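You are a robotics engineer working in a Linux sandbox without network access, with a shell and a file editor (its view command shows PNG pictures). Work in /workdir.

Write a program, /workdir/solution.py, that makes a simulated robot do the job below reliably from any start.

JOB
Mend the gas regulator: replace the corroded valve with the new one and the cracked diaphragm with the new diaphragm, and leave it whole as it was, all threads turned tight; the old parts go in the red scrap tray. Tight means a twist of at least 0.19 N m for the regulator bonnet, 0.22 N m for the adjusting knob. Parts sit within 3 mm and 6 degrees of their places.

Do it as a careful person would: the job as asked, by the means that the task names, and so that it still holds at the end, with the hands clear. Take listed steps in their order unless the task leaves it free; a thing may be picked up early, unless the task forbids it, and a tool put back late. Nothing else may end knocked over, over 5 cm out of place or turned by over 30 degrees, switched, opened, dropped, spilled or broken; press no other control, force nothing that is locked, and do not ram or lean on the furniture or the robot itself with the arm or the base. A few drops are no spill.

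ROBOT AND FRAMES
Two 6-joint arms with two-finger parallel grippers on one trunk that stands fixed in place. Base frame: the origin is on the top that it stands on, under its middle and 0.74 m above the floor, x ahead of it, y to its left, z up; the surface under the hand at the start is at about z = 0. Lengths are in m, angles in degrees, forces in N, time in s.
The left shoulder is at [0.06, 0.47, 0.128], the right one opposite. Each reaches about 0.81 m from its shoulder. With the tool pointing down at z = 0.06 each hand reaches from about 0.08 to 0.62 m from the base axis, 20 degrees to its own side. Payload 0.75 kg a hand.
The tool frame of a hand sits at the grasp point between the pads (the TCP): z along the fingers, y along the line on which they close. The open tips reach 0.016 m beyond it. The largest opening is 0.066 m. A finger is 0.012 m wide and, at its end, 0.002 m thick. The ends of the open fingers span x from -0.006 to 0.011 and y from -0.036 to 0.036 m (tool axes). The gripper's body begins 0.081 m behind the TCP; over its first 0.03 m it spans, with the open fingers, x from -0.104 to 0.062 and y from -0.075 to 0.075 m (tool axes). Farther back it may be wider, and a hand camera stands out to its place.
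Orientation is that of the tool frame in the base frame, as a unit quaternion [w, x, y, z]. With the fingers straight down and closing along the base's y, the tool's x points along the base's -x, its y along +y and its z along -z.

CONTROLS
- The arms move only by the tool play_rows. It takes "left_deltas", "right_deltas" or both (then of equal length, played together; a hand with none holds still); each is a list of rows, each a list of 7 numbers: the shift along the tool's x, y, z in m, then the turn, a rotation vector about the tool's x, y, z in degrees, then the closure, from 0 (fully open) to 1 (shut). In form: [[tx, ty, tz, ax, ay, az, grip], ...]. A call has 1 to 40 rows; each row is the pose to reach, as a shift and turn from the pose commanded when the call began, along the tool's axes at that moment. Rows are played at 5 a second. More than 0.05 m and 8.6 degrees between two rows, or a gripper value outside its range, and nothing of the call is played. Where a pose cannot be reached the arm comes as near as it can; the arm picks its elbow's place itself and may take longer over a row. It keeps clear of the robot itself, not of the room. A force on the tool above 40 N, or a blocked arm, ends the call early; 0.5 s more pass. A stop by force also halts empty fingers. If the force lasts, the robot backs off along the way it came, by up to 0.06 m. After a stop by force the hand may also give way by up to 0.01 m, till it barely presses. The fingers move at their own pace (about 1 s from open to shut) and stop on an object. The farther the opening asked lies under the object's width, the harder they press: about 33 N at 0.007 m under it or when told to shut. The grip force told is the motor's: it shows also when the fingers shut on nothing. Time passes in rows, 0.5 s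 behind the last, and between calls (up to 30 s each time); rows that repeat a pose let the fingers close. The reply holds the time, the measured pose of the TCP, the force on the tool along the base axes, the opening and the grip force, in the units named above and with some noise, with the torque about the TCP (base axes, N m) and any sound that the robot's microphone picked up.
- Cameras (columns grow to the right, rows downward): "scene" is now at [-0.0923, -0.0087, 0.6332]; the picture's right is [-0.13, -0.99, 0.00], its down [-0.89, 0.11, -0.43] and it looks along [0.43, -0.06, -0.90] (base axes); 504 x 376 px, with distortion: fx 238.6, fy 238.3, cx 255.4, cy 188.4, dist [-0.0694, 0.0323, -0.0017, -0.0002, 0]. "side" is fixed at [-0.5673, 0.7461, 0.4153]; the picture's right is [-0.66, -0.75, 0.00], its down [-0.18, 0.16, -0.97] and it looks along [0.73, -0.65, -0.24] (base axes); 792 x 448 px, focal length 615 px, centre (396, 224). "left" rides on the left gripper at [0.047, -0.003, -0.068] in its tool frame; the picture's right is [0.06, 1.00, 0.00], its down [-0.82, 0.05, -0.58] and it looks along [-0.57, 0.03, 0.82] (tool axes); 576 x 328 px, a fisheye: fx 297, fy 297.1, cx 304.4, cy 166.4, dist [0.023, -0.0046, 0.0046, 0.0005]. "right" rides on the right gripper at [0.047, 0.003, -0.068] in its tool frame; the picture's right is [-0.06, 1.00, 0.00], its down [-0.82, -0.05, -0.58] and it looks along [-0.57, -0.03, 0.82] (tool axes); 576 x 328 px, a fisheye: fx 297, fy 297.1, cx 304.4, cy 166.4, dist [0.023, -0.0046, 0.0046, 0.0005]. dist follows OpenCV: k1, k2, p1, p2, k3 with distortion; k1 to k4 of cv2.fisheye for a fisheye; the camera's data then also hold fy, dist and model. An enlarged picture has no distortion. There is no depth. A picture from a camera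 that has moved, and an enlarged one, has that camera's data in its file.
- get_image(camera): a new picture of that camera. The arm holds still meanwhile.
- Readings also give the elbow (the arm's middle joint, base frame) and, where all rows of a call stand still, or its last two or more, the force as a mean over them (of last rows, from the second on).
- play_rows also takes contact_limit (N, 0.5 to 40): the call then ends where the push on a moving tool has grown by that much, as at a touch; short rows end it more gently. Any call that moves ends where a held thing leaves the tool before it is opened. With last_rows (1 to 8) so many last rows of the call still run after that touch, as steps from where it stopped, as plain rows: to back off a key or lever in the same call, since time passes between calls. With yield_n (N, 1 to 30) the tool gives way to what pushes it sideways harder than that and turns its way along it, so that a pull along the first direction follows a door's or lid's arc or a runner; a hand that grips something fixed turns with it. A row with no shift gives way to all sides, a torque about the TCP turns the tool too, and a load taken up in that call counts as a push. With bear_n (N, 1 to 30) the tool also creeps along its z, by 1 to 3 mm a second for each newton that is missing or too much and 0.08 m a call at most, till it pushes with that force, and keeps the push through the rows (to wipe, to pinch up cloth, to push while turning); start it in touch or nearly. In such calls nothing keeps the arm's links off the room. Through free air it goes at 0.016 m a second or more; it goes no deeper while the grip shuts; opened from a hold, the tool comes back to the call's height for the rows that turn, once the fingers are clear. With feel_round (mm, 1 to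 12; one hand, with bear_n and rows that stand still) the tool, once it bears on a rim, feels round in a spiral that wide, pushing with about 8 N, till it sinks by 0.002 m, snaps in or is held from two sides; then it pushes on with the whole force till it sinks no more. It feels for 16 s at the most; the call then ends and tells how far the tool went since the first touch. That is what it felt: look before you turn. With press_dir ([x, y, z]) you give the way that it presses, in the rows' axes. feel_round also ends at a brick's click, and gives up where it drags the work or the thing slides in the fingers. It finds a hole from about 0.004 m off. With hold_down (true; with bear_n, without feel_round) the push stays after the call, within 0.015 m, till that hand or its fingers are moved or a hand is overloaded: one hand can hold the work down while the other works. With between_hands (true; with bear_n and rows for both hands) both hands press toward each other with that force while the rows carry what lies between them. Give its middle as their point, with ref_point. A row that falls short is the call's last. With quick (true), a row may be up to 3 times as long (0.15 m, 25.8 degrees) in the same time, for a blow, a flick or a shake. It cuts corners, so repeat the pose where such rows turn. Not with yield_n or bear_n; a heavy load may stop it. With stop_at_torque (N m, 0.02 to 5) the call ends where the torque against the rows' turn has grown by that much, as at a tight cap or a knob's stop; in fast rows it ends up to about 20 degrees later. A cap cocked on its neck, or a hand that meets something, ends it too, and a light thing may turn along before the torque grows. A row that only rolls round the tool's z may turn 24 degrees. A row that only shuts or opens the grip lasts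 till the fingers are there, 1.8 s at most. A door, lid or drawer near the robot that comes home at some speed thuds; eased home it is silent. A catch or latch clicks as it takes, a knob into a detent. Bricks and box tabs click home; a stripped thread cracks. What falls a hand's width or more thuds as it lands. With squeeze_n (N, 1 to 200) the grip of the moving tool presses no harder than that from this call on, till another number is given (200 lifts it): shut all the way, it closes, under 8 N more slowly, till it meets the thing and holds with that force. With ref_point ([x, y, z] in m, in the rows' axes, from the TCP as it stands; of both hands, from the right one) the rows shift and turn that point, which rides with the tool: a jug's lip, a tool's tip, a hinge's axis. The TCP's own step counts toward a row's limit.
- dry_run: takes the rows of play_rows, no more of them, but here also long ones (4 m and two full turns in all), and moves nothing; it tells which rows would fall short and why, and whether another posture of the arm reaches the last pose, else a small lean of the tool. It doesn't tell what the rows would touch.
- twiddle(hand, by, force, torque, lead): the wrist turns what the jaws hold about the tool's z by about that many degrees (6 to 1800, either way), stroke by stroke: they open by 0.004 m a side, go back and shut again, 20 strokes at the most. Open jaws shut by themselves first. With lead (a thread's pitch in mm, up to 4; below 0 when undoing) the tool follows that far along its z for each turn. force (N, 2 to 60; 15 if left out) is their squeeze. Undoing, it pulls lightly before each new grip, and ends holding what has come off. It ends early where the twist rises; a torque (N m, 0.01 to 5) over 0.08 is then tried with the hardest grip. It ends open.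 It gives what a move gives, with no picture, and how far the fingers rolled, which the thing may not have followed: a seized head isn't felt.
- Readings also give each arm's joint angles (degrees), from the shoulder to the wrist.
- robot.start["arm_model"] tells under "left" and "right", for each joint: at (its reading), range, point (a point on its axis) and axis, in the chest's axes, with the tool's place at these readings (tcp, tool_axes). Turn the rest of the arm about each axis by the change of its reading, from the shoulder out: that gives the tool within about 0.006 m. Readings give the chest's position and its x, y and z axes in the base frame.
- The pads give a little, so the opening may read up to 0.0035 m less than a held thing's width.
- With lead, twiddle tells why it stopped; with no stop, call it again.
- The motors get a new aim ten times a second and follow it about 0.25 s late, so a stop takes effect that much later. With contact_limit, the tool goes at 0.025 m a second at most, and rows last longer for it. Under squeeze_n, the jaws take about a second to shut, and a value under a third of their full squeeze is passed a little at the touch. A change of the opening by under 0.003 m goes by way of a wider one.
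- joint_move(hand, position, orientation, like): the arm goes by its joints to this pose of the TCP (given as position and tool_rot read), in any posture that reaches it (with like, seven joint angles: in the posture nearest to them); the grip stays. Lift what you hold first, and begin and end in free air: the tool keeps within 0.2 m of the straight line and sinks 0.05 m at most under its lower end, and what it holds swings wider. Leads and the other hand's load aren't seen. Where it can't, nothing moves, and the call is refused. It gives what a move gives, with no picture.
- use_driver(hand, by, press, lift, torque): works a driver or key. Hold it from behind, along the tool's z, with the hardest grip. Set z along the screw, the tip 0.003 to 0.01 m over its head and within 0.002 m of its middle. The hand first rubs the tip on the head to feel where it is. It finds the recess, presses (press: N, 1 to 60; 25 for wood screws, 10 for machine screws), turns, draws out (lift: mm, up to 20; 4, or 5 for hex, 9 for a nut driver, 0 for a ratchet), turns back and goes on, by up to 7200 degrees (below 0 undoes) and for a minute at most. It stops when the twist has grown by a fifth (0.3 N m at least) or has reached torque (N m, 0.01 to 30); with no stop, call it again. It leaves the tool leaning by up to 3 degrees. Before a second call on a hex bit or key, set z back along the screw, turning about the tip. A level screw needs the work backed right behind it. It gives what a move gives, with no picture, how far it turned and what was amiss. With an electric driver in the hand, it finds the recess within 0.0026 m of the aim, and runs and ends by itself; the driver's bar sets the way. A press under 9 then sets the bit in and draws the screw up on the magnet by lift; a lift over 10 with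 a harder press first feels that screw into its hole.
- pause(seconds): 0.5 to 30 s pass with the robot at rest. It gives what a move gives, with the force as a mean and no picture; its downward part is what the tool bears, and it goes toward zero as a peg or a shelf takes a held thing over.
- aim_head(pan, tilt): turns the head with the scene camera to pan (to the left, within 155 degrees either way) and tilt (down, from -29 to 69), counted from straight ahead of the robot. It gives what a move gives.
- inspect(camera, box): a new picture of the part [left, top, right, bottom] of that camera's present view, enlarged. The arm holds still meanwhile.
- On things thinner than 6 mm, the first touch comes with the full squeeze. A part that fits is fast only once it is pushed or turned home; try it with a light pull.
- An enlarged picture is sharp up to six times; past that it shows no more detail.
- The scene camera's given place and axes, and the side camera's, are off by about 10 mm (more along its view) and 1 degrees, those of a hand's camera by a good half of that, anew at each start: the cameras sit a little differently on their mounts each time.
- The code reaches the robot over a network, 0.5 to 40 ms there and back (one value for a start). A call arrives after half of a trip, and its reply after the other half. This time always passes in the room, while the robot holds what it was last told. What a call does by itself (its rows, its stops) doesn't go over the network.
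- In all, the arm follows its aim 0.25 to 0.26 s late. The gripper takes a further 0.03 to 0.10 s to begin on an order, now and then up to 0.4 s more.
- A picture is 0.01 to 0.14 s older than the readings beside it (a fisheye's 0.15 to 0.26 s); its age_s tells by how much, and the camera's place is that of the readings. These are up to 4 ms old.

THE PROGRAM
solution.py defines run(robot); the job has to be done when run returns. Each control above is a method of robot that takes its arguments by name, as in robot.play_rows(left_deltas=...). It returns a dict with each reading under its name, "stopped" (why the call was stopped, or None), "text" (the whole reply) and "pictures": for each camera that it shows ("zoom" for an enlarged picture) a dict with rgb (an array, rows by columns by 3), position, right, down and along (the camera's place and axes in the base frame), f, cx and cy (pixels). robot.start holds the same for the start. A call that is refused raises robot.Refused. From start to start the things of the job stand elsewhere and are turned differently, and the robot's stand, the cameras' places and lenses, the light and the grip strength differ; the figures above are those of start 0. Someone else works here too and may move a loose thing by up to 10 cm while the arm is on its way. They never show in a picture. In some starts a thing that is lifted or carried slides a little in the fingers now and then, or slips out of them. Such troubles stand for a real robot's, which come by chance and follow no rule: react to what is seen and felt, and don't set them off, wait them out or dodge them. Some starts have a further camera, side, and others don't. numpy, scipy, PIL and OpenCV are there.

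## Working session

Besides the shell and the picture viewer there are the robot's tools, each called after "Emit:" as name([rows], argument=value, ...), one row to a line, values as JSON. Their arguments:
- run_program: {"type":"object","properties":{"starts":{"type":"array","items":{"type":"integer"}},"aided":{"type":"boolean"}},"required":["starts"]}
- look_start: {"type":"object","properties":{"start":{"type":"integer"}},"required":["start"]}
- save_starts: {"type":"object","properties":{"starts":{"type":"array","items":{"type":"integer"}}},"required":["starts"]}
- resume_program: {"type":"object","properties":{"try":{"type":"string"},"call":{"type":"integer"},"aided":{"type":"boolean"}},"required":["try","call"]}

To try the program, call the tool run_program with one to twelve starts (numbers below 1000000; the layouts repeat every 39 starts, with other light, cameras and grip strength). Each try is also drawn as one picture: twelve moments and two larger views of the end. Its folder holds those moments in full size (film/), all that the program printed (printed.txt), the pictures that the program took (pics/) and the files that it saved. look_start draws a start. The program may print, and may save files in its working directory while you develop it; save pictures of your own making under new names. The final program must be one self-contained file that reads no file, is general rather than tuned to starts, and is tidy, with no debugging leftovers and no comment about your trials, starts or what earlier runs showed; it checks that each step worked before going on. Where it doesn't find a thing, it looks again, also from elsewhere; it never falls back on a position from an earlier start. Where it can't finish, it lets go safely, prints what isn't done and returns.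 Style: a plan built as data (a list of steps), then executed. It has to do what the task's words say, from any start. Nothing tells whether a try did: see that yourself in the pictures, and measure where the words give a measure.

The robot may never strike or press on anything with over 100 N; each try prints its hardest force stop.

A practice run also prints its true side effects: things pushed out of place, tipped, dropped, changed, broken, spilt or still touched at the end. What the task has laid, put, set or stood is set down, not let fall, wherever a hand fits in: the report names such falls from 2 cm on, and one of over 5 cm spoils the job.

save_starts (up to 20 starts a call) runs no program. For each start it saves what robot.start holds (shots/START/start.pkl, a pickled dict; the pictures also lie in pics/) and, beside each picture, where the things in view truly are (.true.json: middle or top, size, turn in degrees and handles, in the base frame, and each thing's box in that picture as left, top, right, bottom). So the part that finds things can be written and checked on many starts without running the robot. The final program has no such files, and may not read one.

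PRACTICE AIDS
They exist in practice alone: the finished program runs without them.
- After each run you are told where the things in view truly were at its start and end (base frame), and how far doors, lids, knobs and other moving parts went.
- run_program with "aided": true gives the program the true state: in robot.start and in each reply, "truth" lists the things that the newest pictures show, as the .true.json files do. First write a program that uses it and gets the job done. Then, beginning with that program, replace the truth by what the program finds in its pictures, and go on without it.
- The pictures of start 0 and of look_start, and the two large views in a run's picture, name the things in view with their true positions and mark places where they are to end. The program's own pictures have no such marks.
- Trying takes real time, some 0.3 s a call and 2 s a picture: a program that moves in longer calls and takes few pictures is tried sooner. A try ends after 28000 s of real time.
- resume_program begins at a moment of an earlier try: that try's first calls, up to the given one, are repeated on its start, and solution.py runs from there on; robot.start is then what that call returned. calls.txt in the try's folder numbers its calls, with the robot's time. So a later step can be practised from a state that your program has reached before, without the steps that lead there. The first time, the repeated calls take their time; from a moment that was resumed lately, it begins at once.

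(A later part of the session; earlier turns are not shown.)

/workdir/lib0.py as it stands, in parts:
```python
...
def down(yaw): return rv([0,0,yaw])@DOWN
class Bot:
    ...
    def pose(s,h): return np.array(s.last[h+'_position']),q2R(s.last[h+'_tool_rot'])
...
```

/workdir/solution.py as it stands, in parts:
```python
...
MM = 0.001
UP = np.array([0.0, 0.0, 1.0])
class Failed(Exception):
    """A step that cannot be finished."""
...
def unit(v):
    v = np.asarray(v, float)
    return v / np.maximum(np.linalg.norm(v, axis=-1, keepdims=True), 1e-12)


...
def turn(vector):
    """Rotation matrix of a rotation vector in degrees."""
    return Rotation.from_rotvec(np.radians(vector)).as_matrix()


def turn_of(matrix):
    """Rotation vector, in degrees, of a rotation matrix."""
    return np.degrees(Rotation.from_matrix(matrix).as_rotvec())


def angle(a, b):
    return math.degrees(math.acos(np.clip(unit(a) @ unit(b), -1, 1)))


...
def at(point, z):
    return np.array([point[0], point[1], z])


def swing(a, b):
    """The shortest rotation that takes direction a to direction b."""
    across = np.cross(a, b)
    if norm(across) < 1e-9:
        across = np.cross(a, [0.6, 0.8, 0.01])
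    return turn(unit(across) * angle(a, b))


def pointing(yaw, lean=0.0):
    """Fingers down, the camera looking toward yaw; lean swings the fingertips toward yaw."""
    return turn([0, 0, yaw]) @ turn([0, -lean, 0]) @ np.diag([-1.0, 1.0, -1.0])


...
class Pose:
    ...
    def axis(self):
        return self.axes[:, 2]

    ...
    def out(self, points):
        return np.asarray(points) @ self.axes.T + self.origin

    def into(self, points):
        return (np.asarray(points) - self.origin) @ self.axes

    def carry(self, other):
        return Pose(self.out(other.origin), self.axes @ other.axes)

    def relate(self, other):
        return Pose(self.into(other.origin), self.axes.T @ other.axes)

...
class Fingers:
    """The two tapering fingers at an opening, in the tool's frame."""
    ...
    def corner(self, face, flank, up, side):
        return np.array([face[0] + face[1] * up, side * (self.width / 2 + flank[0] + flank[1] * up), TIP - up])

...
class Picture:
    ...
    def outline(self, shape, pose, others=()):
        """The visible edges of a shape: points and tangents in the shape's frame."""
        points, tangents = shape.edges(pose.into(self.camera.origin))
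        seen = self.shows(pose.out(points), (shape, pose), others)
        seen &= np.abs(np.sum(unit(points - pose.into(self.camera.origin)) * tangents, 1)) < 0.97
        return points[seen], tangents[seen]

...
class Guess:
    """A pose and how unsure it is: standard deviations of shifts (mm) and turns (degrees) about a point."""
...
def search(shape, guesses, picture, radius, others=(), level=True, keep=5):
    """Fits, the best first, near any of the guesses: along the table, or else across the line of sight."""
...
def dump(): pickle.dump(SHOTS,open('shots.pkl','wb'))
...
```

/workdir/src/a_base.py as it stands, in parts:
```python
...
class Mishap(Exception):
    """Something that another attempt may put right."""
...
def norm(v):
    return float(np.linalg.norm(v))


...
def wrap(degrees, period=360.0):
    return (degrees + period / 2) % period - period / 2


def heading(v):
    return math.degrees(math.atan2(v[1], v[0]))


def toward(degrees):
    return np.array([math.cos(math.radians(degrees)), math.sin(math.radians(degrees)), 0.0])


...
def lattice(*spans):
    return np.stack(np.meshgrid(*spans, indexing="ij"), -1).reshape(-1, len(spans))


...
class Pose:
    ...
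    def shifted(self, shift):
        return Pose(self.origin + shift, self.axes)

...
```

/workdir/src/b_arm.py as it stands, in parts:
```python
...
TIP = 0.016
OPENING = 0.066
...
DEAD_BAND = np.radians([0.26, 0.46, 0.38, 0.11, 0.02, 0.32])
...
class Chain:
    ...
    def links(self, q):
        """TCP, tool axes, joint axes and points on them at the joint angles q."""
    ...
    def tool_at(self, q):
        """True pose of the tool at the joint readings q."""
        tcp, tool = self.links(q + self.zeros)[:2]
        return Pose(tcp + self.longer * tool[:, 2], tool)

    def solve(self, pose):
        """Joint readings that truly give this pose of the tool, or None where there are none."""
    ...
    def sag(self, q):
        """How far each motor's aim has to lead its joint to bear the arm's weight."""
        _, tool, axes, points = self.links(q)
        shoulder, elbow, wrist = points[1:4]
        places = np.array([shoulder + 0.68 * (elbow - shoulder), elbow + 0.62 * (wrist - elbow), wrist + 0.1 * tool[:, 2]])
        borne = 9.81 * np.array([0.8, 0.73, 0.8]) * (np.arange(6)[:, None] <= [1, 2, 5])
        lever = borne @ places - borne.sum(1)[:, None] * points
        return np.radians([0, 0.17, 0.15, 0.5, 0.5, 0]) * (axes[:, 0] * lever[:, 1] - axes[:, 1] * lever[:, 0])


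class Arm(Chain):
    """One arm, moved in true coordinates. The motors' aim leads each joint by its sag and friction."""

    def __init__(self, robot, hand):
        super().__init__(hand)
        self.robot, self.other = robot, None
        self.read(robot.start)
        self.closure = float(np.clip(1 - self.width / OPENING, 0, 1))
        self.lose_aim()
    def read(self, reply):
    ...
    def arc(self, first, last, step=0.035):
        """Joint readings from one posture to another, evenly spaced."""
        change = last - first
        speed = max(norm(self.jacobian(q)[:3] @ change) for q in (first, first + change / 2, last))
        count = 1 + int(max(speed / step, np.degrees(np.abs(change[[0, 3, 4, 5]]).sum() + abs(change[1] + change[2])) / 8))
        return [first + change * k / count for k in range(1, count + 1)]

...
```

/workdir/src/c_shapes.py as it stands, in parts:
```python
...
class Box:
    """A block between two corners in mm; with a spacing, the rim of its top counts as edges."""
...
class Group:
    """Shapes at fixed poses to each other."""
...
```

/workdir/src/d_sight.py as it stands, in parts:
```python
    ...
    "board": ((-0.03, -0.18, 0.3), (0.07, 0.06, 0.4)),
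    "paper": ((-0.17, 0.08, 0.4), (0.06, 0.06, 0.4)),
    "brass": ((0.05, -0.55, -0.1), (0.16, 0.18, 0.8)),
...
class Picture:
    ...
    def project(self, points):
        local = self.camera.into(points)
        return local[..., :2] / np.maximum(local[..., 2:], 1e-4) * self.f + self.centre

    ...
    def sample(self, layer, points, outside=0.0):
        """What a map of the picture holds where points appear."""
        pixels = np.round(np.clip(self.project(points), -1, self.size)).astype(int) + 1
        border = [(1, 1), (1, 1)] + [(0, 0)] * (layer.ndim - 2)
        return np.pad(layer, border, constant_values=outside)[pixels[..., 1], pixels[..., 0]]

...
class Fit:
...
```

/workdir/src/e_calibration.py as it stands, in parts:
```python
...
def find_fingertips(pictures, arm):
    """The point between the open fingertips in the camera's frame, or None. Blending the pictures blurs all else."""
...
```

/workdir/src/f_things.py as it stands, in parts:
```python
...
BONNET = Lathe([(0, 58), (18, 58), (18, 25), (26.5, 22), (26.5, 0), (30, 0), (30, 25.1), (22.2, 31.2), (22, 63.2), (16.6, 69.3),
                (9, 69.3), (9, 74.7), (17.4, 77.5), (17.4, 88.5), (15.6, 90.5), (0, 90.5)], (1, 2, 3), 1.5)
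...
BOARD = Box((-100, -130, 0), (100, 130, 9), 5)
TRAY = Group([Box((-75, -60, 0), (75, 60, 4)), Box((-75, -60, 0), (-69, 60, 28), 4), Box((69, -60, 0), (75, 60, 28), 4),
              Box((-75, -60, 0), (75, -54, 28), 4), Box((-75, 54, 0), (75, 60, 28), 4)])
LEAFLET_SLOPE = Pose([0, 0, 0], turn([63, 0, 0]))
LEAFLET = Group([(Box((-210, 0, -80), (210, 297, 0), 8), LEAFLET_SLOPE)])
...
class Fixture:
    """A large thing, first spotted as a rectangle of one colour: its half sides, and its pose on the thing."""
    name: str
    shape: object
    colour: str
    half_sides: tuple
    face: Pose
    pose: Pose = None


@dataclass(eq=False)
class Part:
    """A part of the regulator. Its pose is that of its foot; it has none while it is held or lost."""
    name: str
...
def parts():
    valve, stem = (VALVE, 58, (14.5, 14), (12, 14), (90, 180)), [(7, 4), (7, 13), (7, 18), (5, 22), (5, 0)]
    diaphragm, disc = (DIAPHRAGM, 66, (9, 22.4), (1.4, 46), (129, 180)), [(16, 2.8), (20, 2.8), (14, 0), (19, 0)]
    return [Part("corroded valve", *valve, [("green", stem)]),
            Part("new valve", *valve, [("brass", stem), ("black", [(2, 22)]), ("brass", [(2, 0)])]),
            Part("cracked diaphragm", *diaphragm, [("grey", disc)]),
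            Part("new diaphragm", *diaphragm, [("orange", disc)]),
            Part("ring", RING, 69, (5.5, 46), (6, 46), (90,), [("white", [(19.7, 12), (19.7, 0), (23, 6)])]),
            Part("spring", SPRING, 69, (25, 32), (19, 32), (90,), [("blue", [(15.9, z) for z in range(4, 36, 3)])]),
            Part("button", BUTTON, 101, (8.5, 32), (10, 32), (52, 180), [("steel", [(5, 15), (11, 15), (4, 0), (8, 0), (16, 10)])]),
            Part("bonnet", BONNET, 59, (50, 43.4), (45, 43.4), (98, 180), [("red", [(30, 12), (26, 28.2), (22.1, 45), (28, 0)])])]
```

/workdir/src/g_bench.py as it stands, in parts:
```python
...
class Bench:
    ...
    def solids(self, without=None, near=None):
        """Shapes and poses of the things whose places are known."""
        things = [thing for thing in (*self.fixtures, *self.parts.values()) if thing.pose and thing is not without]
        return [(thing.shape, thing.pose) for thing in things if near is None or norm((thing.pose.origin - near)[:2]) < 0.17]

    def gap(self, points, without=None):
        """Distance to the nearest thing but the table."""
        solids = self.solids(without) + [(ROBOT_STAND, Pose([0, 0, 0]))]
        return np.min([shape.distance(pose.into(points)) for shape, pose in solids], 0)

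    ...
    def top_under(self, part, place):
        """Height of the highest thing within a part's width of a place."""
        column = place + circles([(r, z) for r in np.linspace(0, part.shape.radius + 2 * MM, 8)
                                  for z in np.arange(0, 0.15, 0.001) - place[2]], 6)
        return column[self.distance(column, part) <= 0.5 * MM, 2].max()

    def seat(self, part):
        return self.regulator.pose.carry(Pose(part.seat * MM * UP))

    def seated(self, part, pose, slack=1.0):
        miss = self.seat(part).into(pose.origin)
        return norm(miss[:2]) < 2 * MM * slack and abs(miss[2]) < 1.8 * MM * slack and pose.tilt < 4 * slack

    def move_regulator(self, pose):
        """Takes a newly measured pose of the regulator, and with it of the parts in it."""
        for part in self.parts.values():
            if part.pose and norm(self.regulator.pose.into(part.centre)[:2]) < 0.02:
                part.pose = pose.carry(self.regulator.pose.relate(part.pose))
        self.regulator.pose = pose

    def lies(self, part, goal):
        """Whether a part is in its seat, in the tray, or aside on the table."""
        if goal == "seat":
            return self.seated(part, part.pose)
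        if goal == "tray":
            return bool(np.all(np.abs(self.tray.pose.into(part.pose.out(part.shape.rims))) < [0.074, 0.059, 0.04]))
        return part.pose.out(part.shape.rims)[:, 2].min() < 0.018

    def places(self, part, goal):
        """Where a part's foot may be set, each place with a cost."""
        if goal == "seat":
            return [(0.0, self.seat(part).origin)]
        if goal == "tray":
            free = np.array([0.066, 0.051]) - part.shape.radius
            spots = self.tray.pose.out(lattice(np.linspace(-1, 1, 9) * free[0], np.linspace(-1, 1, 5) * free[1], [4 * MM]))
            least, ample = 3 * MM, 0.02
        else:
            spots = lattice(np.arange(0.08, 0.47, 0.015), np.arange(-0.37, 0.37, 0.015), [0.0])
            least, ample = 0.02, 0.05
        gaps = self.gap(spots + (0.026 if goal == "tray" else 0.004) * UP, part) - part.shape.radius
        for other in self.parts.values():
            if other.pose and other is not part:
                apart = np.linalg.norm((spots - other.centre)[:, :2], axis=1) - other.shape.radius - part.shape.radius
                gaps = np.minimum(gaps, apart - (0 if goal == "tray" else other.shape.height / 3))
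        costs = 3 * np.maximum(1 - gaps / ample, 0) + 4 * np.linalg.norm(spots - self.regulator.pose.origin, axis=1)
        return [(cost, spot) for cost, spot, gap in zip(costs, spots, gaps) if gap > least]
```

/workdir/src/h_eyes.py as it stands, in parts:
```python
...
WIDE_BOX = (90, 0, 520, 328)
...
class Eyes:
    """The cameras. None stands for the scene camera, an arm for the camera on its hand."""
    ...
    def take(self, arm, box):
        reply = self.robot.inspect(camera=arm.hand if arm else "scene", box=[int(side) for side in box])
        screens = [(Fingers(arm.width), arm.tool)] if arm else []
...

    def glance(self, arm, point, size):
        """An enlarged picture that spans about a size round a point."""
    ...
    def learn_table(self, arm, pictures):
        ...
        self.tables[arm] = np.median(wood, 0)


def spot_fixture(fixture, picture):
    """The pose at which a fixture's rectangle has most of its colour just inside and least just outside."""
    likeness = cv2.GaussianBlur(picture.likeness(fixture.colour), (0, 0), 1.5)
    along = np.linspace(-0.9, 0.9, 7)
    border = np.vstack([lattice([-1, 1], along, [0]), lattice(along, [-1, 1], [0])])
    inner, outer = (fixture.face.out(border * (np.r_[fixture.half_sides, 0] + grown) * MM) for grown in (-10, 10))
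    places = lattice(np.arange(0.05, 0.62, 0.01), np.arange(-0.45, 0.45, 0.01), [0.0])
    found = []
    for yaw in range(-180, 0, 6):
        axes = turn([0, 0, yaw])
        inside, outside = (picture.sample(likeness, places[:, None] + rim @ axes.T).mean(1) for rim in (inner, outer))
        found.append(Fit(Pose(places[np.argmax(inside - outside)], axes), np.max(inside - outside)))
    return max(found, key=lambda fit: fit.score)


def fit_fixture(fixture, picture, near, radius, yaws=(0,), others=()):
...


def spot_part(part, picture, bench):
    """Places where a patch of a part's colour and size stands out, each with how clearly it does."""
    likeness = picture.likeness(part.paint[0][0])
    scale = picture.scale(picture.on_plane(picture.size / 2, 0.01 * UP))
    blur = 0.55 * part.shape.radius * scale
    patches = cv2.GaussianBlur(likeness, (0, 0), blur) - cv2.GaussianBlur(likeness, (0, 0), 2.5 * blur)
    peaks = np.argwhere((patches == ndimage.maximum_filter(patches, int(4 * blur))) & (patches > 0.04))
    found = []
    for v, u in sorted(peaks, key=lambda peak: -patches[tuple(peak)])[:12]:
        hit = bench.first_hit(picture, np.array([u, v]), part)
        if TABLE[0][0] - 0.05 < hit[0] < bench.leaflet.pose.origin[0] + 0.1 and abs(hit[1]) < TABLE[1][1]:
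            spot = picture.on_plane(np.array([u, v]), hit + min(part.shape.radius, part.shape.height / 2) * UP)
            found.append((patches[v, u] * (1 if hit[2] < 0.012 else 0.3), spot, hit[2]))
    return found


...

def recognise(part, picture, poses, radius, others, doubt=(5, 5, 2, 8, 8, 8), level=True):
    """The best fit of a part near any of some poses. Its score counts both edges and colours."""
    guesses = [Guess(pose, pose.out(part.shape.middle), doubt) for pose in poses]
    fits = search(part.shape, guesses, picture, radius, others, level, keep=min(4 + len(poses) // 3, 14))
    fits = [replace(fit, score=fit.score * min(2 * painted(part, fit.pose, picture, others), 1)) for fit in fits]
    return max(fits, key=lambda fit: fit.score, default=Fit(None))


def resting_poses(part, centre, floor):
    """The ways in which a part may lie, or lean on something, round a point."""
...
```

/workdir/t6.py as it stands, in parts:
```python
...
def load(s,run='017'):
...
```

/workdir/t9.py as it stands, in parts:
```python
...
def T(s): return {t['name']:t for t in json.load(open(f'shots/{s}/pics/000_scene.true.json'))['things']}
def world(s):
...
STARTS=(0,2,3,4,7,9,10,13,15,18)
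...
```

View /workdir/pics/m.png

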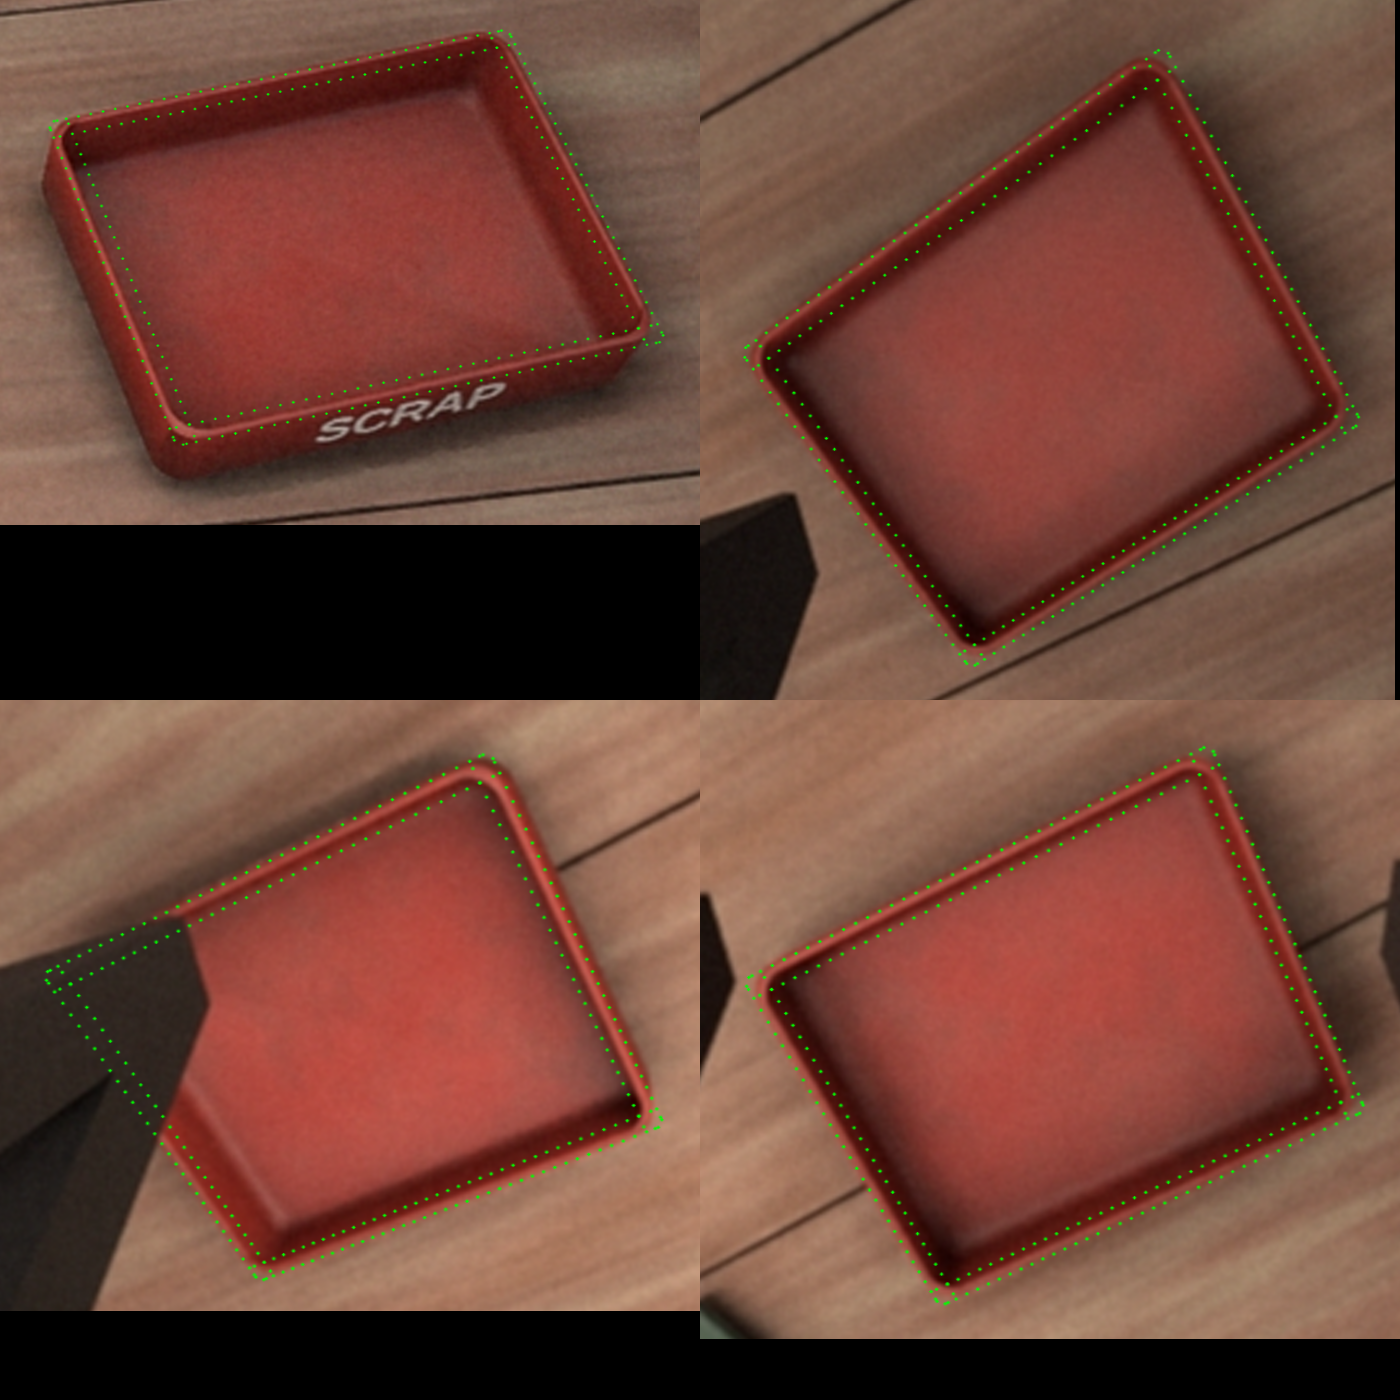

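```bash
cd /workdir && python3 - <<'E'
p='src/f_things.py';s=open(p).read()
a=s.index('TRAY = Group');b=s.index('LEAFLET_SLOPE =')
s=s[:a]+'''TRAY = Group([Box((-75, -60, 0), (75, 60, 0.5), 4), Box((-71.5, -56.5, 0), (71.5, 56.5, 4), 8),
              *(Box((x, -60, 0), (x + 3, 60, 27), 4) for x in (-75, 72)),
              *(Box((-75, y, 0), (75, y + 3, 27), 4) for y in (-60, 57))])
'''+s[b:]
open(p,'w').write(s)
p='src/h_eyes.py';s=open(p).read()
s=s.replace('''        inside, outside = (picture.sample(likeness, places[:, None] + rim @ axes.T).mean(1) for rim in (inner, outer))
        found.append(Fit(Pose(places[np.argmax(inside - outside)], axes), np.max(inside - outside)))
''','''        inside, outside = (picture.sample(likeness, places[:, None] + rim @ axes.T, np.nan) for rim in (inner, outer))
        scores = np.nansum(inside - outside, 1) / (4 + np.isfinite(inside - outside).sum(1))
        found.append(Fit(Pose(places[np.argmax(scores)], axes), scores.max()))
''')
s=s.replace("blur = 0.55 * part.shape.radius * scale","blur = 0.7 * part.shape.radius * scale")
open(p,'w').write(s)
E
sed -i 's/"paper": ((-0.17, 0.08, 0.4), (0.06, 0.06, 0.4))/"paper": ((-0.17, 0.07, 0.35), (0.08, 0.09, 0.45))/' src/d_sight.py
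cat > t12.py <<'E'
from t9 import *
for s in STARTS:
    W=world(s);t=T(s);B=Bench();E=Eyes.__new__(Eyes);E.tables={}
    tiles=[pic(p) for p in W[1:7]];wide=pic(W[0]);E.learn_table(None,tiles)
    for P in tiles+[wide]: P.table=E.tables[None]
    o=[];t0=time.time()
    for f,n in zip(B.fixtures,('regulator bonnet','red scrap tray','service board','regulator leaflet')):
        c=spot_fixture(f,wide)
        P=max(tiles,key=lambda P:-norm(P.project(c.pose.origin)-P.size/2)) if f.name in('regulator','tray') else wide
        oth=[(BONNET,c.pose.shifted(.059*UP))] if f.name=='regulator' else []
        F=fit_fixture(f,P,c.pose,.02,(-4,0,4),oth);f.pose=F.pose
        tr=at(t[n]['centre'],0)
        if f.name=='leaflet': tr=tr-.096*toward(t[n]['yaw']+90)
        o.append(f"{f.name[:4]} {c.score:.2f} {F.score:.2f} {np.round((F.pose.origin-tr)[:2]*1000)} {wrap(heading(F.pose.axes[:,0])-t[n]['yaw']):.0f}")
    B.parts['bonnet'].pose=B.seat(B.parts['bonnet'])
    print(s,*o,sep=' | ')
    for n in ('new valve','new diaphragm'):
        sp=sorted([x for P in tiles for x in spot_part(B.parts[n],P,B)],key=lambda x:-x[0])
        print('    ',n,[(round(float(a),2),int(norm((b-t[n]['centre'])[:2])*1000)) for a,b,c in sp[:4]],end='')
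    print()
import pickle
print([ (round(pickle.load(open(f'shots/{s}/start.pkl','rb'))['left_position'][2],2),round(pickle.load(open(f'shots/{s}/start.pkl','rb'))['right_position'][2],2)) for s in range(20)])
E
python3 t12.py
```

```text
0 | regu 0.52 0.54 [-3. -0.] 1 | tray 0.43 0.50 [-2.  1.] 1 | boar 0.74 0.75 [-5. -0.] 0 | leaf 0.69 0.79 [-1.  1.] 0
     new valve [(0.31, 5), (0.31, 5), (0.11, 272), (0.11, 277)]     new diaphragm [(0.24, 16), (0.23, 7), (0.22, 16), (0.09, 374)]
2 | regu 0.48 0.51 [-4.  0.] -1 | tray 0.50 0.44 [-11.  -1.] -1 | boar 0.66 0.70 [-0. -0.] -1 | leaf 0.67 0.79 [-2. -2.] -1
     new valve [(0.27, 1), (0.12, 268), (0.11, 194), (0.11, 189)]     new diaphragm [(0.25, 8), (0.24, 9), (0.21, 16), (0.08, 417)]
3 | regu 0.56 0.64 [-2.  1.] -1 | tray 0.41 0.54 [-3. -0.] -1 | boar 0.64 0.74 [ 1. -1.] -0 | leaf 0.70 0.80 [ 2. -1.] -1
     new valve [(0.27, 1), (0.23, 1), (0.22, 0), (0.19, 7)]     new diaphragm [(0.25, 5), (0.1, 18), (0.08, 452), (0.07, 483)]
4 | regu 0.55 0.68 [ 4. -2.] -1 | tray 0.48 0.41 [ 2. -3.] -1 | boar 0.71 0.76 [ 6. -3.] -0 | leaf 0.65 0.78 [ 8. -3.] -0
     new valve [(0.21, 1), (0.21, 1), (0.12, 224), (0.1, 227)]     new diaphragm [(0.23, 8), (0.22, 10), (0.08, 485), (0.07, 504)]
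7 | regu 0.51 0.56 [-6. -2.] 0 | tray 0.46 0.48 [-8. -2.] -0 | boar 0.76 0.77 [-4. -2.] 0 | leaf 0.65 0.75 [-2. -2.] 0
     new valve [(0.2, 5), (0.11, 385), (0.09, 384), (0.09, 384)]     new diaphragm [(0.24, 17), (0.08, 9), (0.06, 478), (0.05, 480)]
9 | regu 0.48 0.61 [ 1. -2.] -1 | tray 0.38 0.46 [-3. -3.] 0 | boar 0.62 0.75 [ 4. -4.] -1 | leaf 0.40 0.80 [ 5. -5.] -1
     new valve [(0.26, 5), (0.24, 5), (0.09, 351), (0.08, 232)]     new diaphragm [(0.23, 8), (0.21, 8), (0.07, 499), (0.06, 474)]
10 | regu 0.44 0.51 [1. 0.] -1 | tray 0.28 0.44 [-3.  1.] -0 | boar 0.67 0.75 [ 1. -2.] -0 | leaf 0.47 0.79 [2. 1.] -0
     new valve [(0.28, 3), (0.27, 1), (0.26, 2), (0.25, 3)]     new diaphragm [(0.18, 14), (0.11, 294), (0.08, 236), (0.02, 223)]
13 | regu 0.53 0.67 [ 0. -0.] 0 | tray 0.46 0.50 [-0. -1.] -0 | boar 0.69 0.73 [ 0. -1.] -0 | leaf 0.68 0.79 [3. 0.] -1
     new valve [(0.24, 1), (0.23, 1), (0.12, 165), (0.11, 108)]     new diaphragm [(0.22, 9), (0.2, 10), (0.19, 11), (0.11, 442)]
15 | regu 0.50 0.59 [-3.  1.] 1 | tray 0.39 0.47 [-4.  1.] 0 | boar 0.67 0.75 [-5.  0.] 1 | leaf 0.67 0.76 [1. 2.] 1
     new valve [(0.21, 6), (0.1, 165), (0.1, 231), (0.09, 229)]     new diaphragm [(0.28, 8), (0.23, 15), (0.09, 542), (0.08, 516)]
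18 | regu 0.55 0.72 [4. 2.] -0 | tray 0.46 0.52 [5. 2.] 0 | boar 0.71 0.73 [2. 1.] 1 | leaf 0.59 0.80 [7. 3.] 1
     new valve [(0.28, 2), (0.27, 2), (0.1, 267), (0.1, 267)]     new diaphragm [(0.22, 9), (0.08, 621), (0.06, 577), (0.02, 342)]
[(0.23, 0.3), (0.23, 0.23), (0.23, 0.23), (0.28, 0.23), (0.23, 0.27), (0.23, 0.32), (0.25, 0.3), (0.25, 0.23), (0.23, 0.28), (0.23, 0.27), (0.27, 0.26), (0.2, 0.32), (0.28, 0.29), (0.23, 0.23), (0.23, 0.26), (0.27, 0.29), (0.23, 0.23), (0.28, 0.23), (0.23, 0.23), (0.23, 0.23)]
```

```bash
cd /workdir && python3 - <<'E'
p='src/b_arm.py';s=open(p).read()
a=s.index('class Arm(Chain):')
s=s[:a]+'''    def arc(self, first, last, step=0.03):
        """Joint readings from one posture to another, evenly spaced."""
        change = last - first
        rates = [self.jacobian(first + k * change) @ change for k in (0, 0.25, 0.5, 0.75, 1)]
        count = 1 + int(max(max(norm(rate[:3]) / step, math.degrees(norm(rate[3:])) / 6.5) for rate in rates))
        return [first + change * k / count for k in range(1, count + 1)]

    def line(self, first, end, step=0.01):
        """Joint readings along a straight line from a posture to a pose, or None where it leaves the arm's reach."""
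        start = self.tool_at(first)
        shift, rotation = end.origin - start.origin, turn_of(end.axes @ start.axes.T)
        count = 1 + int(max(norm(shift) / step, norm(rotation) / 5))
        joints = [self.solve(Pose(start.origin + k * shift, turn(k * rotation) @ start.axes))
                  for k in np.arange(1, count + 1) / count]
        if any(q is None for q in joints) or np.abs(np.diff([first] + joints, axis=0)).max() > 0.5:
            return None
        return joints

    def raised(self, q, height):
        """A posture with the tool lifted to a height, and drawn in where the arm is too short for that."""
        tool = self.tool_at(q)
        if height <= tool.origin[2]:
            return q
        inward = unit(at(self.shoulder - tool.origin, 0))
        for drawn in np.arange(0, 0.2, 0.005):
            lifted = self.solve(Pose(at(tool.origin, height) + drawn * inward, tool.axes))
            if lifted is not None and lifted[2] > min(q[2], math.radians(35)) and np.abs(lifted - q)[3:].max() < 1.5:
                return lifted
        return q

    def strain(self, q):
        """How awkward a posture is: stretched out, cramped, or near the end of a joint."""
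        wrist = self.links(q)[3][3] - self.shoulder
        roll, bend, spin = np.degrees(np.abs(q[3:]))
        excess = [(norm(wrist) - 0.545) / 0.02, (0.26 - norm(wrist[:2])) / 0.02, (roll - 30) / 30, (30 - bend) / 10,
                  (bend - 110) / 6, (spin - 150) / 10]
        return float(np.maximum(excess, 0).sum())


class Arm(Chain):
    """One arm, moved in true coordinates. The motors' aim leads each joint by its sag and friction."""

    def __init__(self, robot, hand):
        super().__init__(hand)
        self.robot, self.other = robot, None
        self.read(robot.start)
        self.closure = float(np.clip(1 - self.width / OPENING, 0, 1))
        self.drift = np.zeros(6)
        self.aim = self.resting_aim

    def read(self, reply):
        name = self.hand + "_"
        q = np.radians(np.delete(reply[name + "joint angles"], 2))
        w, x, y, z = reply[name + "tool_rot"]
        tcp, tool = self.links(q)[:2]
        miss = np.r_[reply[name + "position"] - tcp,
                     Rotation.from_matrix(Rotation.from_quat([x, y, z, w]).as_matrix() @ tool.T).as_rotvec()]
        weight = 1 / np.array([6e-5] * 3 + [8e-4] * 3)
        system = np.vstack([self.jacobian(q) * weight[:, None], np.eye(6) / 5e-4])
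        self.q = q + np.linalg.lstsq(system, np.r_[miss * weight, np.zeros(6)], rcond=None)[0]
        self.width = reply[name + "width"]
        self.force = np.array(reply[name + "contact_force"])
        self.torque = np.array(reply[name + "ft_torque"])

    @property
    def tool(self):
        return self.tool_at(self.q)

    @property
    def camera(self):
        return self.tool.carry(self.mount)

    @property
    def resting_aim(self):
        """The aim in the middle of the joints' friction."""
        return self.q + self.sag(self.q) + self.drift

    def play(self, aims, closures=None):
        """Plays joint aims as rows."""
        closures = closures or [self.closure] * len(aims)
        for first in range(0, len(aims), 40):
            origin, frame = self.links(self.aim)[:2]
            rows = []
            for aim, closure in zip(aims[first:first + 40], closures[first:first + 40]):
                tcp, tool = self.links(aim)[:2]
                rows.append([float(v) for v in (*frame.T @ (tcp - origin), *turn_of(frame.T @ tool), closure)])
            try:
                reply = self.robot.play_rows(**{self.hand + "_deltas": rows})
            except self.robot.Refused as refusal:
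                raise Mishap(f"the {self.hand} arm refused a move: {refusal}") from None
            self.read(reply)
            self.other.read(reply)
            self.aim, self.closure = aim, closure
            if reply["stopped"]:
                self.aim = self.resting_aim
                raise Mishap(f"the {self.hand} arm stopped: {reply['stopped']}")

    def follow(self, joints, hold=1, free=True):
        """Moves through joint readings. In free air, the error that is left refines the aim's lead."""
        before = last = self.q
        lead = np.clip(self.aim - self.resting_aim, -DEAD_BAND, DEAD_BAND)
        aims = []
        for q in joints:
            lead = np.clip(lead + 12 * (q - last), -DEAD_BAND, DEAD_BAND)
            aims.append(q + self.sag(q) + self.drift + lead)
            last = q
        self.play(aims + aims[-1:] * hold)
        if free:
            slack = self.aim - self.q - self.sag(self.q)
            moved = (np.abs(self.q - before) > np.radians(0.06)) & (np.abs(lead) > 0.9 * DEAD_BAND)
            if len(joints) < 3:
                moved &= (self.q - before) * lead > 0
            self.drift = np.where(moved, slack - lead, np.clip(self.drift, slack - DEAD_BAND, slack + DEAD_BAND))

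    def move(self, pose, step=0.01):
        joints = self.line(self.q, pose, step)
        if joints is None:
            raise Mishap(f"the {self.hand} arm cannot reach {np.round(pose.origin, 3)}")
        self.follow(joints)

    def nudge(self, pose):
        """One short step. The large joints stick, so the wrist takes over what is too small for them."""
        goal = self.solve(pose)
        if goal is None or np.abs(goal - self.q).max() > 0.1:
            return self.move(pose)
        step = goal - self.q
        onward = step * (self.aim - self.resting_aim) > 0
        step[np.abs(step) < np.radians(np.where(onward, [0.05, 0.05, 0.05, 0, 0, 1], [0.16, 0.16, 0.16, 0, 0, 1]))] = 0
        jacobian = self.jacobian(self.q)[:2]
        left = (pose.origin - self.tool_at(self.q + step).origin)[:2]
        step[3:5] += np.clip(np.linalg.lstsq(jacobian[:, 3:5], left, rcond=None)[0], -0.012, 0.012)
        self.follow([self.q + step])

    def creep(self, pose, within=0.5 * MM, step=4 * MM):
        """Goes straight up or down to a pose in short steps, each set right sideways. Tells whether it got there."""
        drift, force, corrections = self.drift, None, 0
        for _ in range(60):
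            miss = pose.origin - self.tool.origin
            if corrections < 4 and (norm(miss[:2]) > within or norm(turn_of(pose.axes @ self.tool.axes.T)) > 1.8):
                self.nudge(pose.shifted(-miss[2] * UP))
                corrections += 1
                continue
            if abs(miss[2]) < 0.8 * MM:
                return True
            drift, corrections = self.drift, 0
            rise = np.clip(miss[2], -step, step)
            height = self.tool.origin[2] + rise
            self.nudge(Pose(at(pose.origin, height), pose.axes))
            lag = (height - self.tool.origin[2]) * np.sign(rise)
            if force is None or lag < 0.8 * MM:
                force = self.force[2]
            elif (force - self.force[2]) * np.sign(rise) > 5:
                self.drift = drift
                return False
        return False

    def open_to(self, width):
        """Opens or shuts the fingers, with the arm at rest."""
        closure, aim = float(np.clip(1 - width / OPENING, 0, 1)), self.resting_aim
        self.play([aim] * 3, [self.closure, closure, closure])
'''
s=s.replace("(axes[:, 0] * lever[:, 1] - axes[:, 1] * lever[:, 0])\n\n\n    def arc","(axes[:, 0] * lever[:, 1] - axes[:, 1] * lever[:, 0])\n\n    def arc")
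open(p,'w').write(s)

p='src/h_eyes.py';s=open(p).read()
s=s.replace('''def recognise(part, picture, poses, radius, others, doubt=(5, 5, 2, 8, 8, 8), level=True):
    """The best fit of a part near any of some poses. Its score counts both edges and colours."""
    guesses = [Guess(pose, pose.out(part.shape.middle), doubt) for pose in poses]
    fits = search(part.shape, guesses, picture, radius, others, level, keep=min(4 + len(poses) // 3, 14))
''','''def recognise(part, picture, poses, radius, others, tool=None):
    """The best fit of a part, lying or in a tool's fingers, near any of some poses. Edges and colours count."""
    doubt, frame = ((4, 1.5, 4, 4, 12, 4), tool.axes) if tool else ((5, 5, 2, 8, 8, 8), None)
    guesses = [Guess(pose, pose.out(part.shape.middle), doubt, frame) for pose in poses]
    fits = search(part.shape, guesses, picture, radius, others, not tool, keep=min(4 + len(poses) // 3, 14))
''')
open(p,'w').write(s)

p='src/f_things.py';s=open(p).read()
s=s.replace('''    pose: Pose = None

    @property
    def centre(self):
        return self.pose.out(self.shape.middle)
''','''    thread: float = 0.0     # how much higher it sits before it is screwed down
    pose: Pose = None

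    @property
    def centre(self):
        return self.pose.out(self.shape.middle)

    @property
    def pinch(self):
        """Where the fingertips meet it, how wide it is there, and how much deeper they go."""
        height, width = np.array(self.grip if self.pose.tilt < 30 else self.fallen_grip) * MM
        return self.pose.out(height * UP), width, 0.0 if self.pose.tilt < 30 else width / 10
''')
s=s.replace('''(22.1, 45), (28, 0)])])]''','''(22.1, 45), (28, 0)])], 4.5)]''')
open(p,'w').write(s)

p='src/g_bench.py';s=open(p).read()
s=s.replace('''        return norm(miss[:2]) < 2 * MM * slack and abs(miss[2]) < 1.8 * MM * slack and pose.tilt < 4 * slack
''','''        rise = miss[2] - np.clip(miss[2], 0, part.thread * MM)
        return norm(miss[:2]) < 2 * MM * slack and abs(rise) < 1.8 * MM * slack and pose.tilt < 4 * slack
''')
s=s.replace("return [(0.0, self.seat(part).origin)]","return [(0.0, self.seat(part).origin + part.thread * MM * UP)]")
open(p,'w').write(s)
E
cat > src/i_planner.py <<'E'


# ---------------------------------------------------------------- choosing grips and ways

PAD = np.array([3.65 * MM, 0.0, TIP])
FINGER_PLAY = 0.012
HAND_BODY = np.vstack([lattice(*(np.linspace(a, b, 2 + (b - a) // 25) for a, b in zip(*block))) * MM for block in
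                       (((-35, -75, -105), (35, 75, -73)), ((35, -20, -92), (62, 20, -70)), ((-117, -25, -139), (-35, 25, -92)))])
FINGER_HEIGHTS = np.array([0, 5, 11, 18, 26, 36, 48, 62]) * MM
DETOUR_COST = 7.0


@dataclass
class Load:
    """A part in a hand: its pose in the tool's frame and the opening at which it is held."""
    arm: Arm
    part: Part
    pose: Pose
    width: float

    @property
    def seen(self):
        return self.arm.tool.carry(self.pose)

    @property
    def slant(self):
        return angle(self.pose.axis, -UP)

    def setting(self, place, yaw, tilt):
        """The pose of the tool that sets the part on a place, with a tilt left to it."""
        righting = turn_of(swing(pointing(0) @ self.pose.axis, UP))
        axes = turn([0, 0, yaw]) @ turn(righting * max(1 - tilt / max(self.slant, 1e-6), 0)) @ pointing(0)
        held = Pose([0, 0, 0], axes).carry(self.pose)
        return Pose(place - at(held.out(self.part.shape.middle), held.out(self.part.shape.rims)[:, 2].min()), axes)


class Planner:
    def __init__(self, bench, arms):
        self.bench, self.arms = bench, arms
        self.shunned = []

    def room(self, arm, joints, width, load=None):
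        """For each posture, how much farther than they must the arm and its load keep from everything."""
        fingers = Fingers(width)
        tips = np.array([fingers.corner(face, flank, up, side) for up in FINGER_HEIGHTS for side in (1, -1)
                         for face in (fingers.FRONT, fingers.BACK) for flank in (fingers.INSIDE, fingers.OUTSIDE)])
        carried = load.pose.out(load.part.shape.rims) if load else np.zeros((0, 3))
        hull = np.vstack([tips, HAND_BODY, carried, np.outer([-0.13, -0.165], UP)])
        needs = np.r_[1.2 * MM + 0.08 * (TIP - tips[:, 2]), [0.008] * len(HAND_BODY), [0.0] * len(carried), [0.05] * 8]
        points = np.array([np.vstack([arm.tool_at(q).out(hull), np.linspace(*arm.links(q)[3][2:4], 6)]) for q in joints])
        return (self.bench.distance(points) - needs).min(1)

    def route(self, arm, goal, load):
        """The lowest clear way to a posture: up, across and down."""
        def way(corners, step):
            return [q for first, last in zip(corners, corners[1:]) if first is not last for q in arm.arc(first, last, step)]

        start = arm.q
        for height in np.arange(min(arm.tool.origin[2], arm.tool_at(goal).origin[2]), 0.4, 0.015):
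            corners = [start, arm.raised(start, height), arm.raised(goal, height), goal]
            joints = [start] + way(corners, 0.012)
            room = self.room(arm, joints, arm.width, load)
            gone = np.r_[0, np.cumsum(np.linalg.norm(np.diff([arm.tool_at(q).origin for q in joints], axis=0), axis=1))]
            if np.all(room > np.minimum(0.012, np.minimum(room[0] + 0.1 * gone, room[-1] + 0.1 * (gone[-1] - gone))) - 2 * MM):
                return way(corners, 0.02 if load else 0.03)
        raise Mishap(f"the {arm.hand} arm has no clear way")

    def best(self, arm, choices, width):
        """The cheapest of choices (cost, pose of the tool, height that it must be able to rise, ...) that is clear."""
        found = []
        for choice in choices:
            cost, pose, rise = choice[:3]
            low, high = arm.solve(pose), arm.solve(pose.shifted(rise * UP))
            if low is not None and high is not None and np.abs(high - low).max() < 1:
                cost += (arm.strain(low) + arm.strain(high)) / 2 + 0.15 * abs(high[5] - arm.q[5])
                cost += sum(2.0 for bad in self.shunned
                            if norm(bad.origin - pose.origin) < 0.1 and norm(turn_of(bad.axes @ pose.axes.T)) < 40)
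                found.append((cost, low, high, choice))
        found, best = sorted(found, key=lambda item: item[0]), (math.inf, None)
        for first in range(0, len(found), 30):
            costs, lows, highs, batch = zip(*found[first:first + 30])
            if costs[0] > best[0]:
                break
            room = np.minimum(self.room(arm, lows, width), self.room(arm, highs, width))
            costs = np.where(room > 0, costs + 1.5 * np.maximum(1 - room / 0.01, 0), math.inf)
            best = min(best, (costs.min(), batch[costs.argmin()]), key=lambda item: item[0])
        return best

    def viewpoint(self, spot, distance):
        """An arm and a pose of its tool from which its camera has a clear sight of a spot."""
        def choices(arm):
            for yaw in range(0, 360, 30):
                for lean in (-20, 0, 20):
                    axes = pointing(yaw, lean)
                    tool = Pose(spot - axes @ arm.mount.out(distance * UP), axes)
                    sight = np.linspace(spot, tool.out(arm.mount.origin), 20)[3:]
                    yield abs(lean) / 20 + 5 * (self.bench.gap(sight).min() < 0.008), tool, 0.0

        (cost, choice), arm = min(((self.best(arm, choices(arm), OPENING), arm) for arm in self.arms), key=lambda item: item[0][0])
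        if choice is None:
            raise Mishap(f"no camera gets near {np.round(spot, 2)}")
        return arm, choice[1]

    def grasp(self, part, goal):
        """An arm, the pose in which it pinches a part so that it can bring it on best, and the height of a look before."""
        point, width, depth = part.pinch
        axes = swing(UP, part.pose.axis) if part.pose.tilt > 5 else np.eye(3)
        top = part.pose.out(part.shape.rims)[:, 2].max()
        rise = max(top - point[2], self.bench.top_under(part, part.centre) - part.pose.origin[2]) + 0.012

        def choices(arm):
            for slant in range(-30, 31, 10) if part.pose.tilt < 30 else range(-175, 180, 5):
                onward = None
                for yaw in heading(part.pose.axis) + np.arange(0, 360, 15):
                    tool = axes @ pointing(yaw, slant)
                    if tool[2, 2] < -0.57 and abs(tool[2, 1]) < (0.45 if part.pose.tilt < 30 else 0.2):
                        pose = Pose(point - tool @ (PAD - depth * UP), tool)
                        if onward is None:
                            load = Load(arm, part, pose.relate(Pose(part.pose.origin, axes)), width)
                            onward = 0 if goal == "table" else min(self.set_down(load, goal)[0], DETOUR_COST + 2)
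                        yield abs(slant) / 10 + 4 * abs(tool[2, 1]) + onward, pose, rise

        (cost, choice), arm = min(((self.best(arm, choices(arm), width + FINGER_PLAY), arm) for arm in self.arms),
                                  key=lambda item: item[0][0])
        if choice is None:
            raise Mishap(f"no hand can get at the {part.name}")
        return arm, choice[1], rise

    def set_down(self, load, goal, then="seat"):
        """The cost of setting a load down, and the tool's pose, the height of a look before, the place, yaw and tilt."""
        arm, part = load.arm, load.part
        if goal == "seat" and load.slant > 32:
            return math.inf, None
        places = self.bench.places(part, goal)
        if goal == "table":
            end = (self.bench.tray if then == "tray" else self.bench.regulator).pose.origin
            taker = min(self.arms, key=lambda other: norm(other.shoulder - end))
            places = [(cost + stretch(taker, place) + stretch(arm, place), place) for cost, place in places]
        places = sorted(places, key=lambda item: item[0])
        places = places[:4] + places[4:120:10] if goal != "seat" else places
        rises = [max(self.bench.top_under(part, place) + 0.008 - place[2], 0 if goal == "seat" else 0.032) for _, place in places]
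        tipping = math.degrees(math.atan2(part.shape.outline[part.shape.outline[:, 1] == 0, 0].max(), part.shape.height / 2))
        tilts = [0] if goal == "seat" else [*np.arange(0, tipping - 7, 7), 90, 105, 120, 180]
        for tilt in tilts:
            choices = []
            for (cost, place), rise in zip(places, rises):
                for yaw in range(0, 360, 15 if goal == "seat" else 30):
                    pose = load.setting(place, yaw, tilt)
                    if pose.axis[2] < -0.6:
                        askew = angle(at(pose.carry(load.pose).axis, 0), at(arm.shoulder - place, 0)) / 45 if tilt >= 90 else 0
                        choices.append((cost + askew, pose, rise, place, yaw, tilt))
            cost, choice = self.best(arm, choices, load.width + FINGER_PLAY)
            if choice:
                return cost, choice[1:]
        return math.inf, None

    def stroke(self, height, width):
        """An arm and the longest clear run of its tool's poses round the regulator's axis, in the sense that tightens."""
        point = self.bench.regulator.pose.out(height * UP)
        arm = min(self.arms, key=lambda arm: norm(arm.shoulder - point))
        runs = []
        for lean in (0, 10, -10, 20, -20, 30, -30):
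            run = []
            for yaw in heading(point - arm.shoulder) + np.arange(165, -166, -5):
                pose = Pose(point - pointing(yaw, lean) @ (TIP * UP), pointing(yaw, lean))
                q = arm.solve(pose)
                if q is not None and arm.strain(q) < 2.7 and self.room(arm, [q], width)[0] > 0:
                    run = run + [pose]
                    runs.append((len(run) * (1 if lean else 3), run))
                else:
                    run = []
        if not runs or max(length for length, _ in runs) < 6:
            raise Failed("no hand can turn the bonnet")
        return arm, max(runs, key=lambda item: item[0])[1]


def stretch(arm, place):
    """How awkward a place on the table is for an arm."""
    distance = norm((place - arm.shoulder)[:2])
    return max(distance - 0.52, 0.29 - distance, 0) / 0.03
E
cat > src/j_work.py <<'E'


# ---------------------------------------------------------------- the work

# Poses of the right tool as x, y, z, yaw and lean; the left one mirrors them.
HOME = (0.33, -0.42, 0.25, 10, 0)
SURVEY = [(0.22, -0.22, 0.24, 60, 0), (0.30, -0.28, 0.22, 150, -15), (0.30, -0.10, 0.22, 170, 10), (0.24, -0.02, 0.22, 95, 25),
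          (0.30, -0.12, 0.22, 100, -20), (0.32, -0.25, 0.20, 125, 25), (0.20, -0.08, 0.22, 20, 15), (0.22, -0.16, 0.22, -30, -15),
          (0.25, -0.20, 0.22, -70, 15), (0.24, -0.06, 0.22, 60, -5)]
RECOGNISED = 0.28
PITCH, THREAD_TURNS = 1.5 * MM, 3.3
BARREL, KNOB = (0.109, 0.0434), (0.138, 0.036)


def posture(arm, x, y, z, yaw, lean):
    return arm.solve(Pose([x, y * arm.side, z], pointing(yaw * arm.side, lean)))


class Mechanic:
    def __init__(self, robot):
        self.arms = right, left = Arm(robot, "right"), Arm(robot, "left")
        right.other, left.other = left, right
        self.eyes, self.bench = Eyes(robot), Bench()
        self.planner = Planner(self.bench, self.arms)
        self.load, self.busy = None, None

    # ------------------------------------------------------------ getting about

    def travel(self, arm, goal, width=None):
        """Brings an arm to a posture, the other one having gone home."""
        if self.busy is arm.other:
            self.go_home()
        self.busy = arm
        if width is not None and abs(arm.width - width) > 2 * MM:
            arm.open_to(width)
        arm.follow(self.planner.route(arm, goal, self.load))

    def go_home(self):
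        if self.busy:
            self.travel(self.busy, posture(self.busy, *HOME))
            self.busy = None

    # ------------------------------------------------------------ looking

    def calibrate(self):
        """Lets all cameras look at the table from many sides, and so finds where they and the hands truly are."""
        for arm in self.arms:
            arm.open_to(OPENING)
            arm.follow(arm.arc(arm.q, posture(arm, *HOME)))
        views = [(picture, None, None) for picture in self.eyes.tiles()]
        self.eyes.learn_table(None, [view[0] for view in views])
        fingertips = []
        for arm in self.arms:
            pictures = []
            for place in SURVEY:
                arm.follow(arm.arc(arm.q, posture(arm, *place)), hold=2)
                pictures.append(self.eyes.take(arm, WIDE_BOX))
                views.append((pictures[-1], arm, arm.q))
            arm.follow(arm.arc(arm.q, posture(arm, *HOME)))
            self.eyes.learn_table(arm, pictures)
            fingertips.append((arm, find_fingertips(pictures, arm)))
        correction, marks = calibrate(self.arms, views, [pair for pair in fingertips if pair[1] is not None])
        self.eyes.scene = self.eyes.scene.carry(correction)
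        if np.median(marks) < 40:
            raise Failed("the cameras do not agree on the table")

    def survey(self):
        """Finds the large things with the scene camera."""
        self.go_home()
        whole = self.eyes.glance(None, np.array([0.3, 0.0, 0.0]), 1.0)
        for fixture in self.bench.fixtures:
            near = spot_fixture(fixture, whole).pose
            picture = self.eyes.glance(None, near.origin, 3.2 * MM * max(fixture.half_sides))
            yaws = (-4, 0, 4, 176, 180, 184) if fixture is self.bench.regulator else (-4, 0, 4)
            fit = fit_fixture(fixture, picture, near, 0.02, yaws)
            if fit.score < 0.25:
                raise Mishap(f"the {fixture.name} is not in sight")
            if fixture is self.bench.regulator and fixture.pose:
                self.bench.move_regulator(fit.pose)
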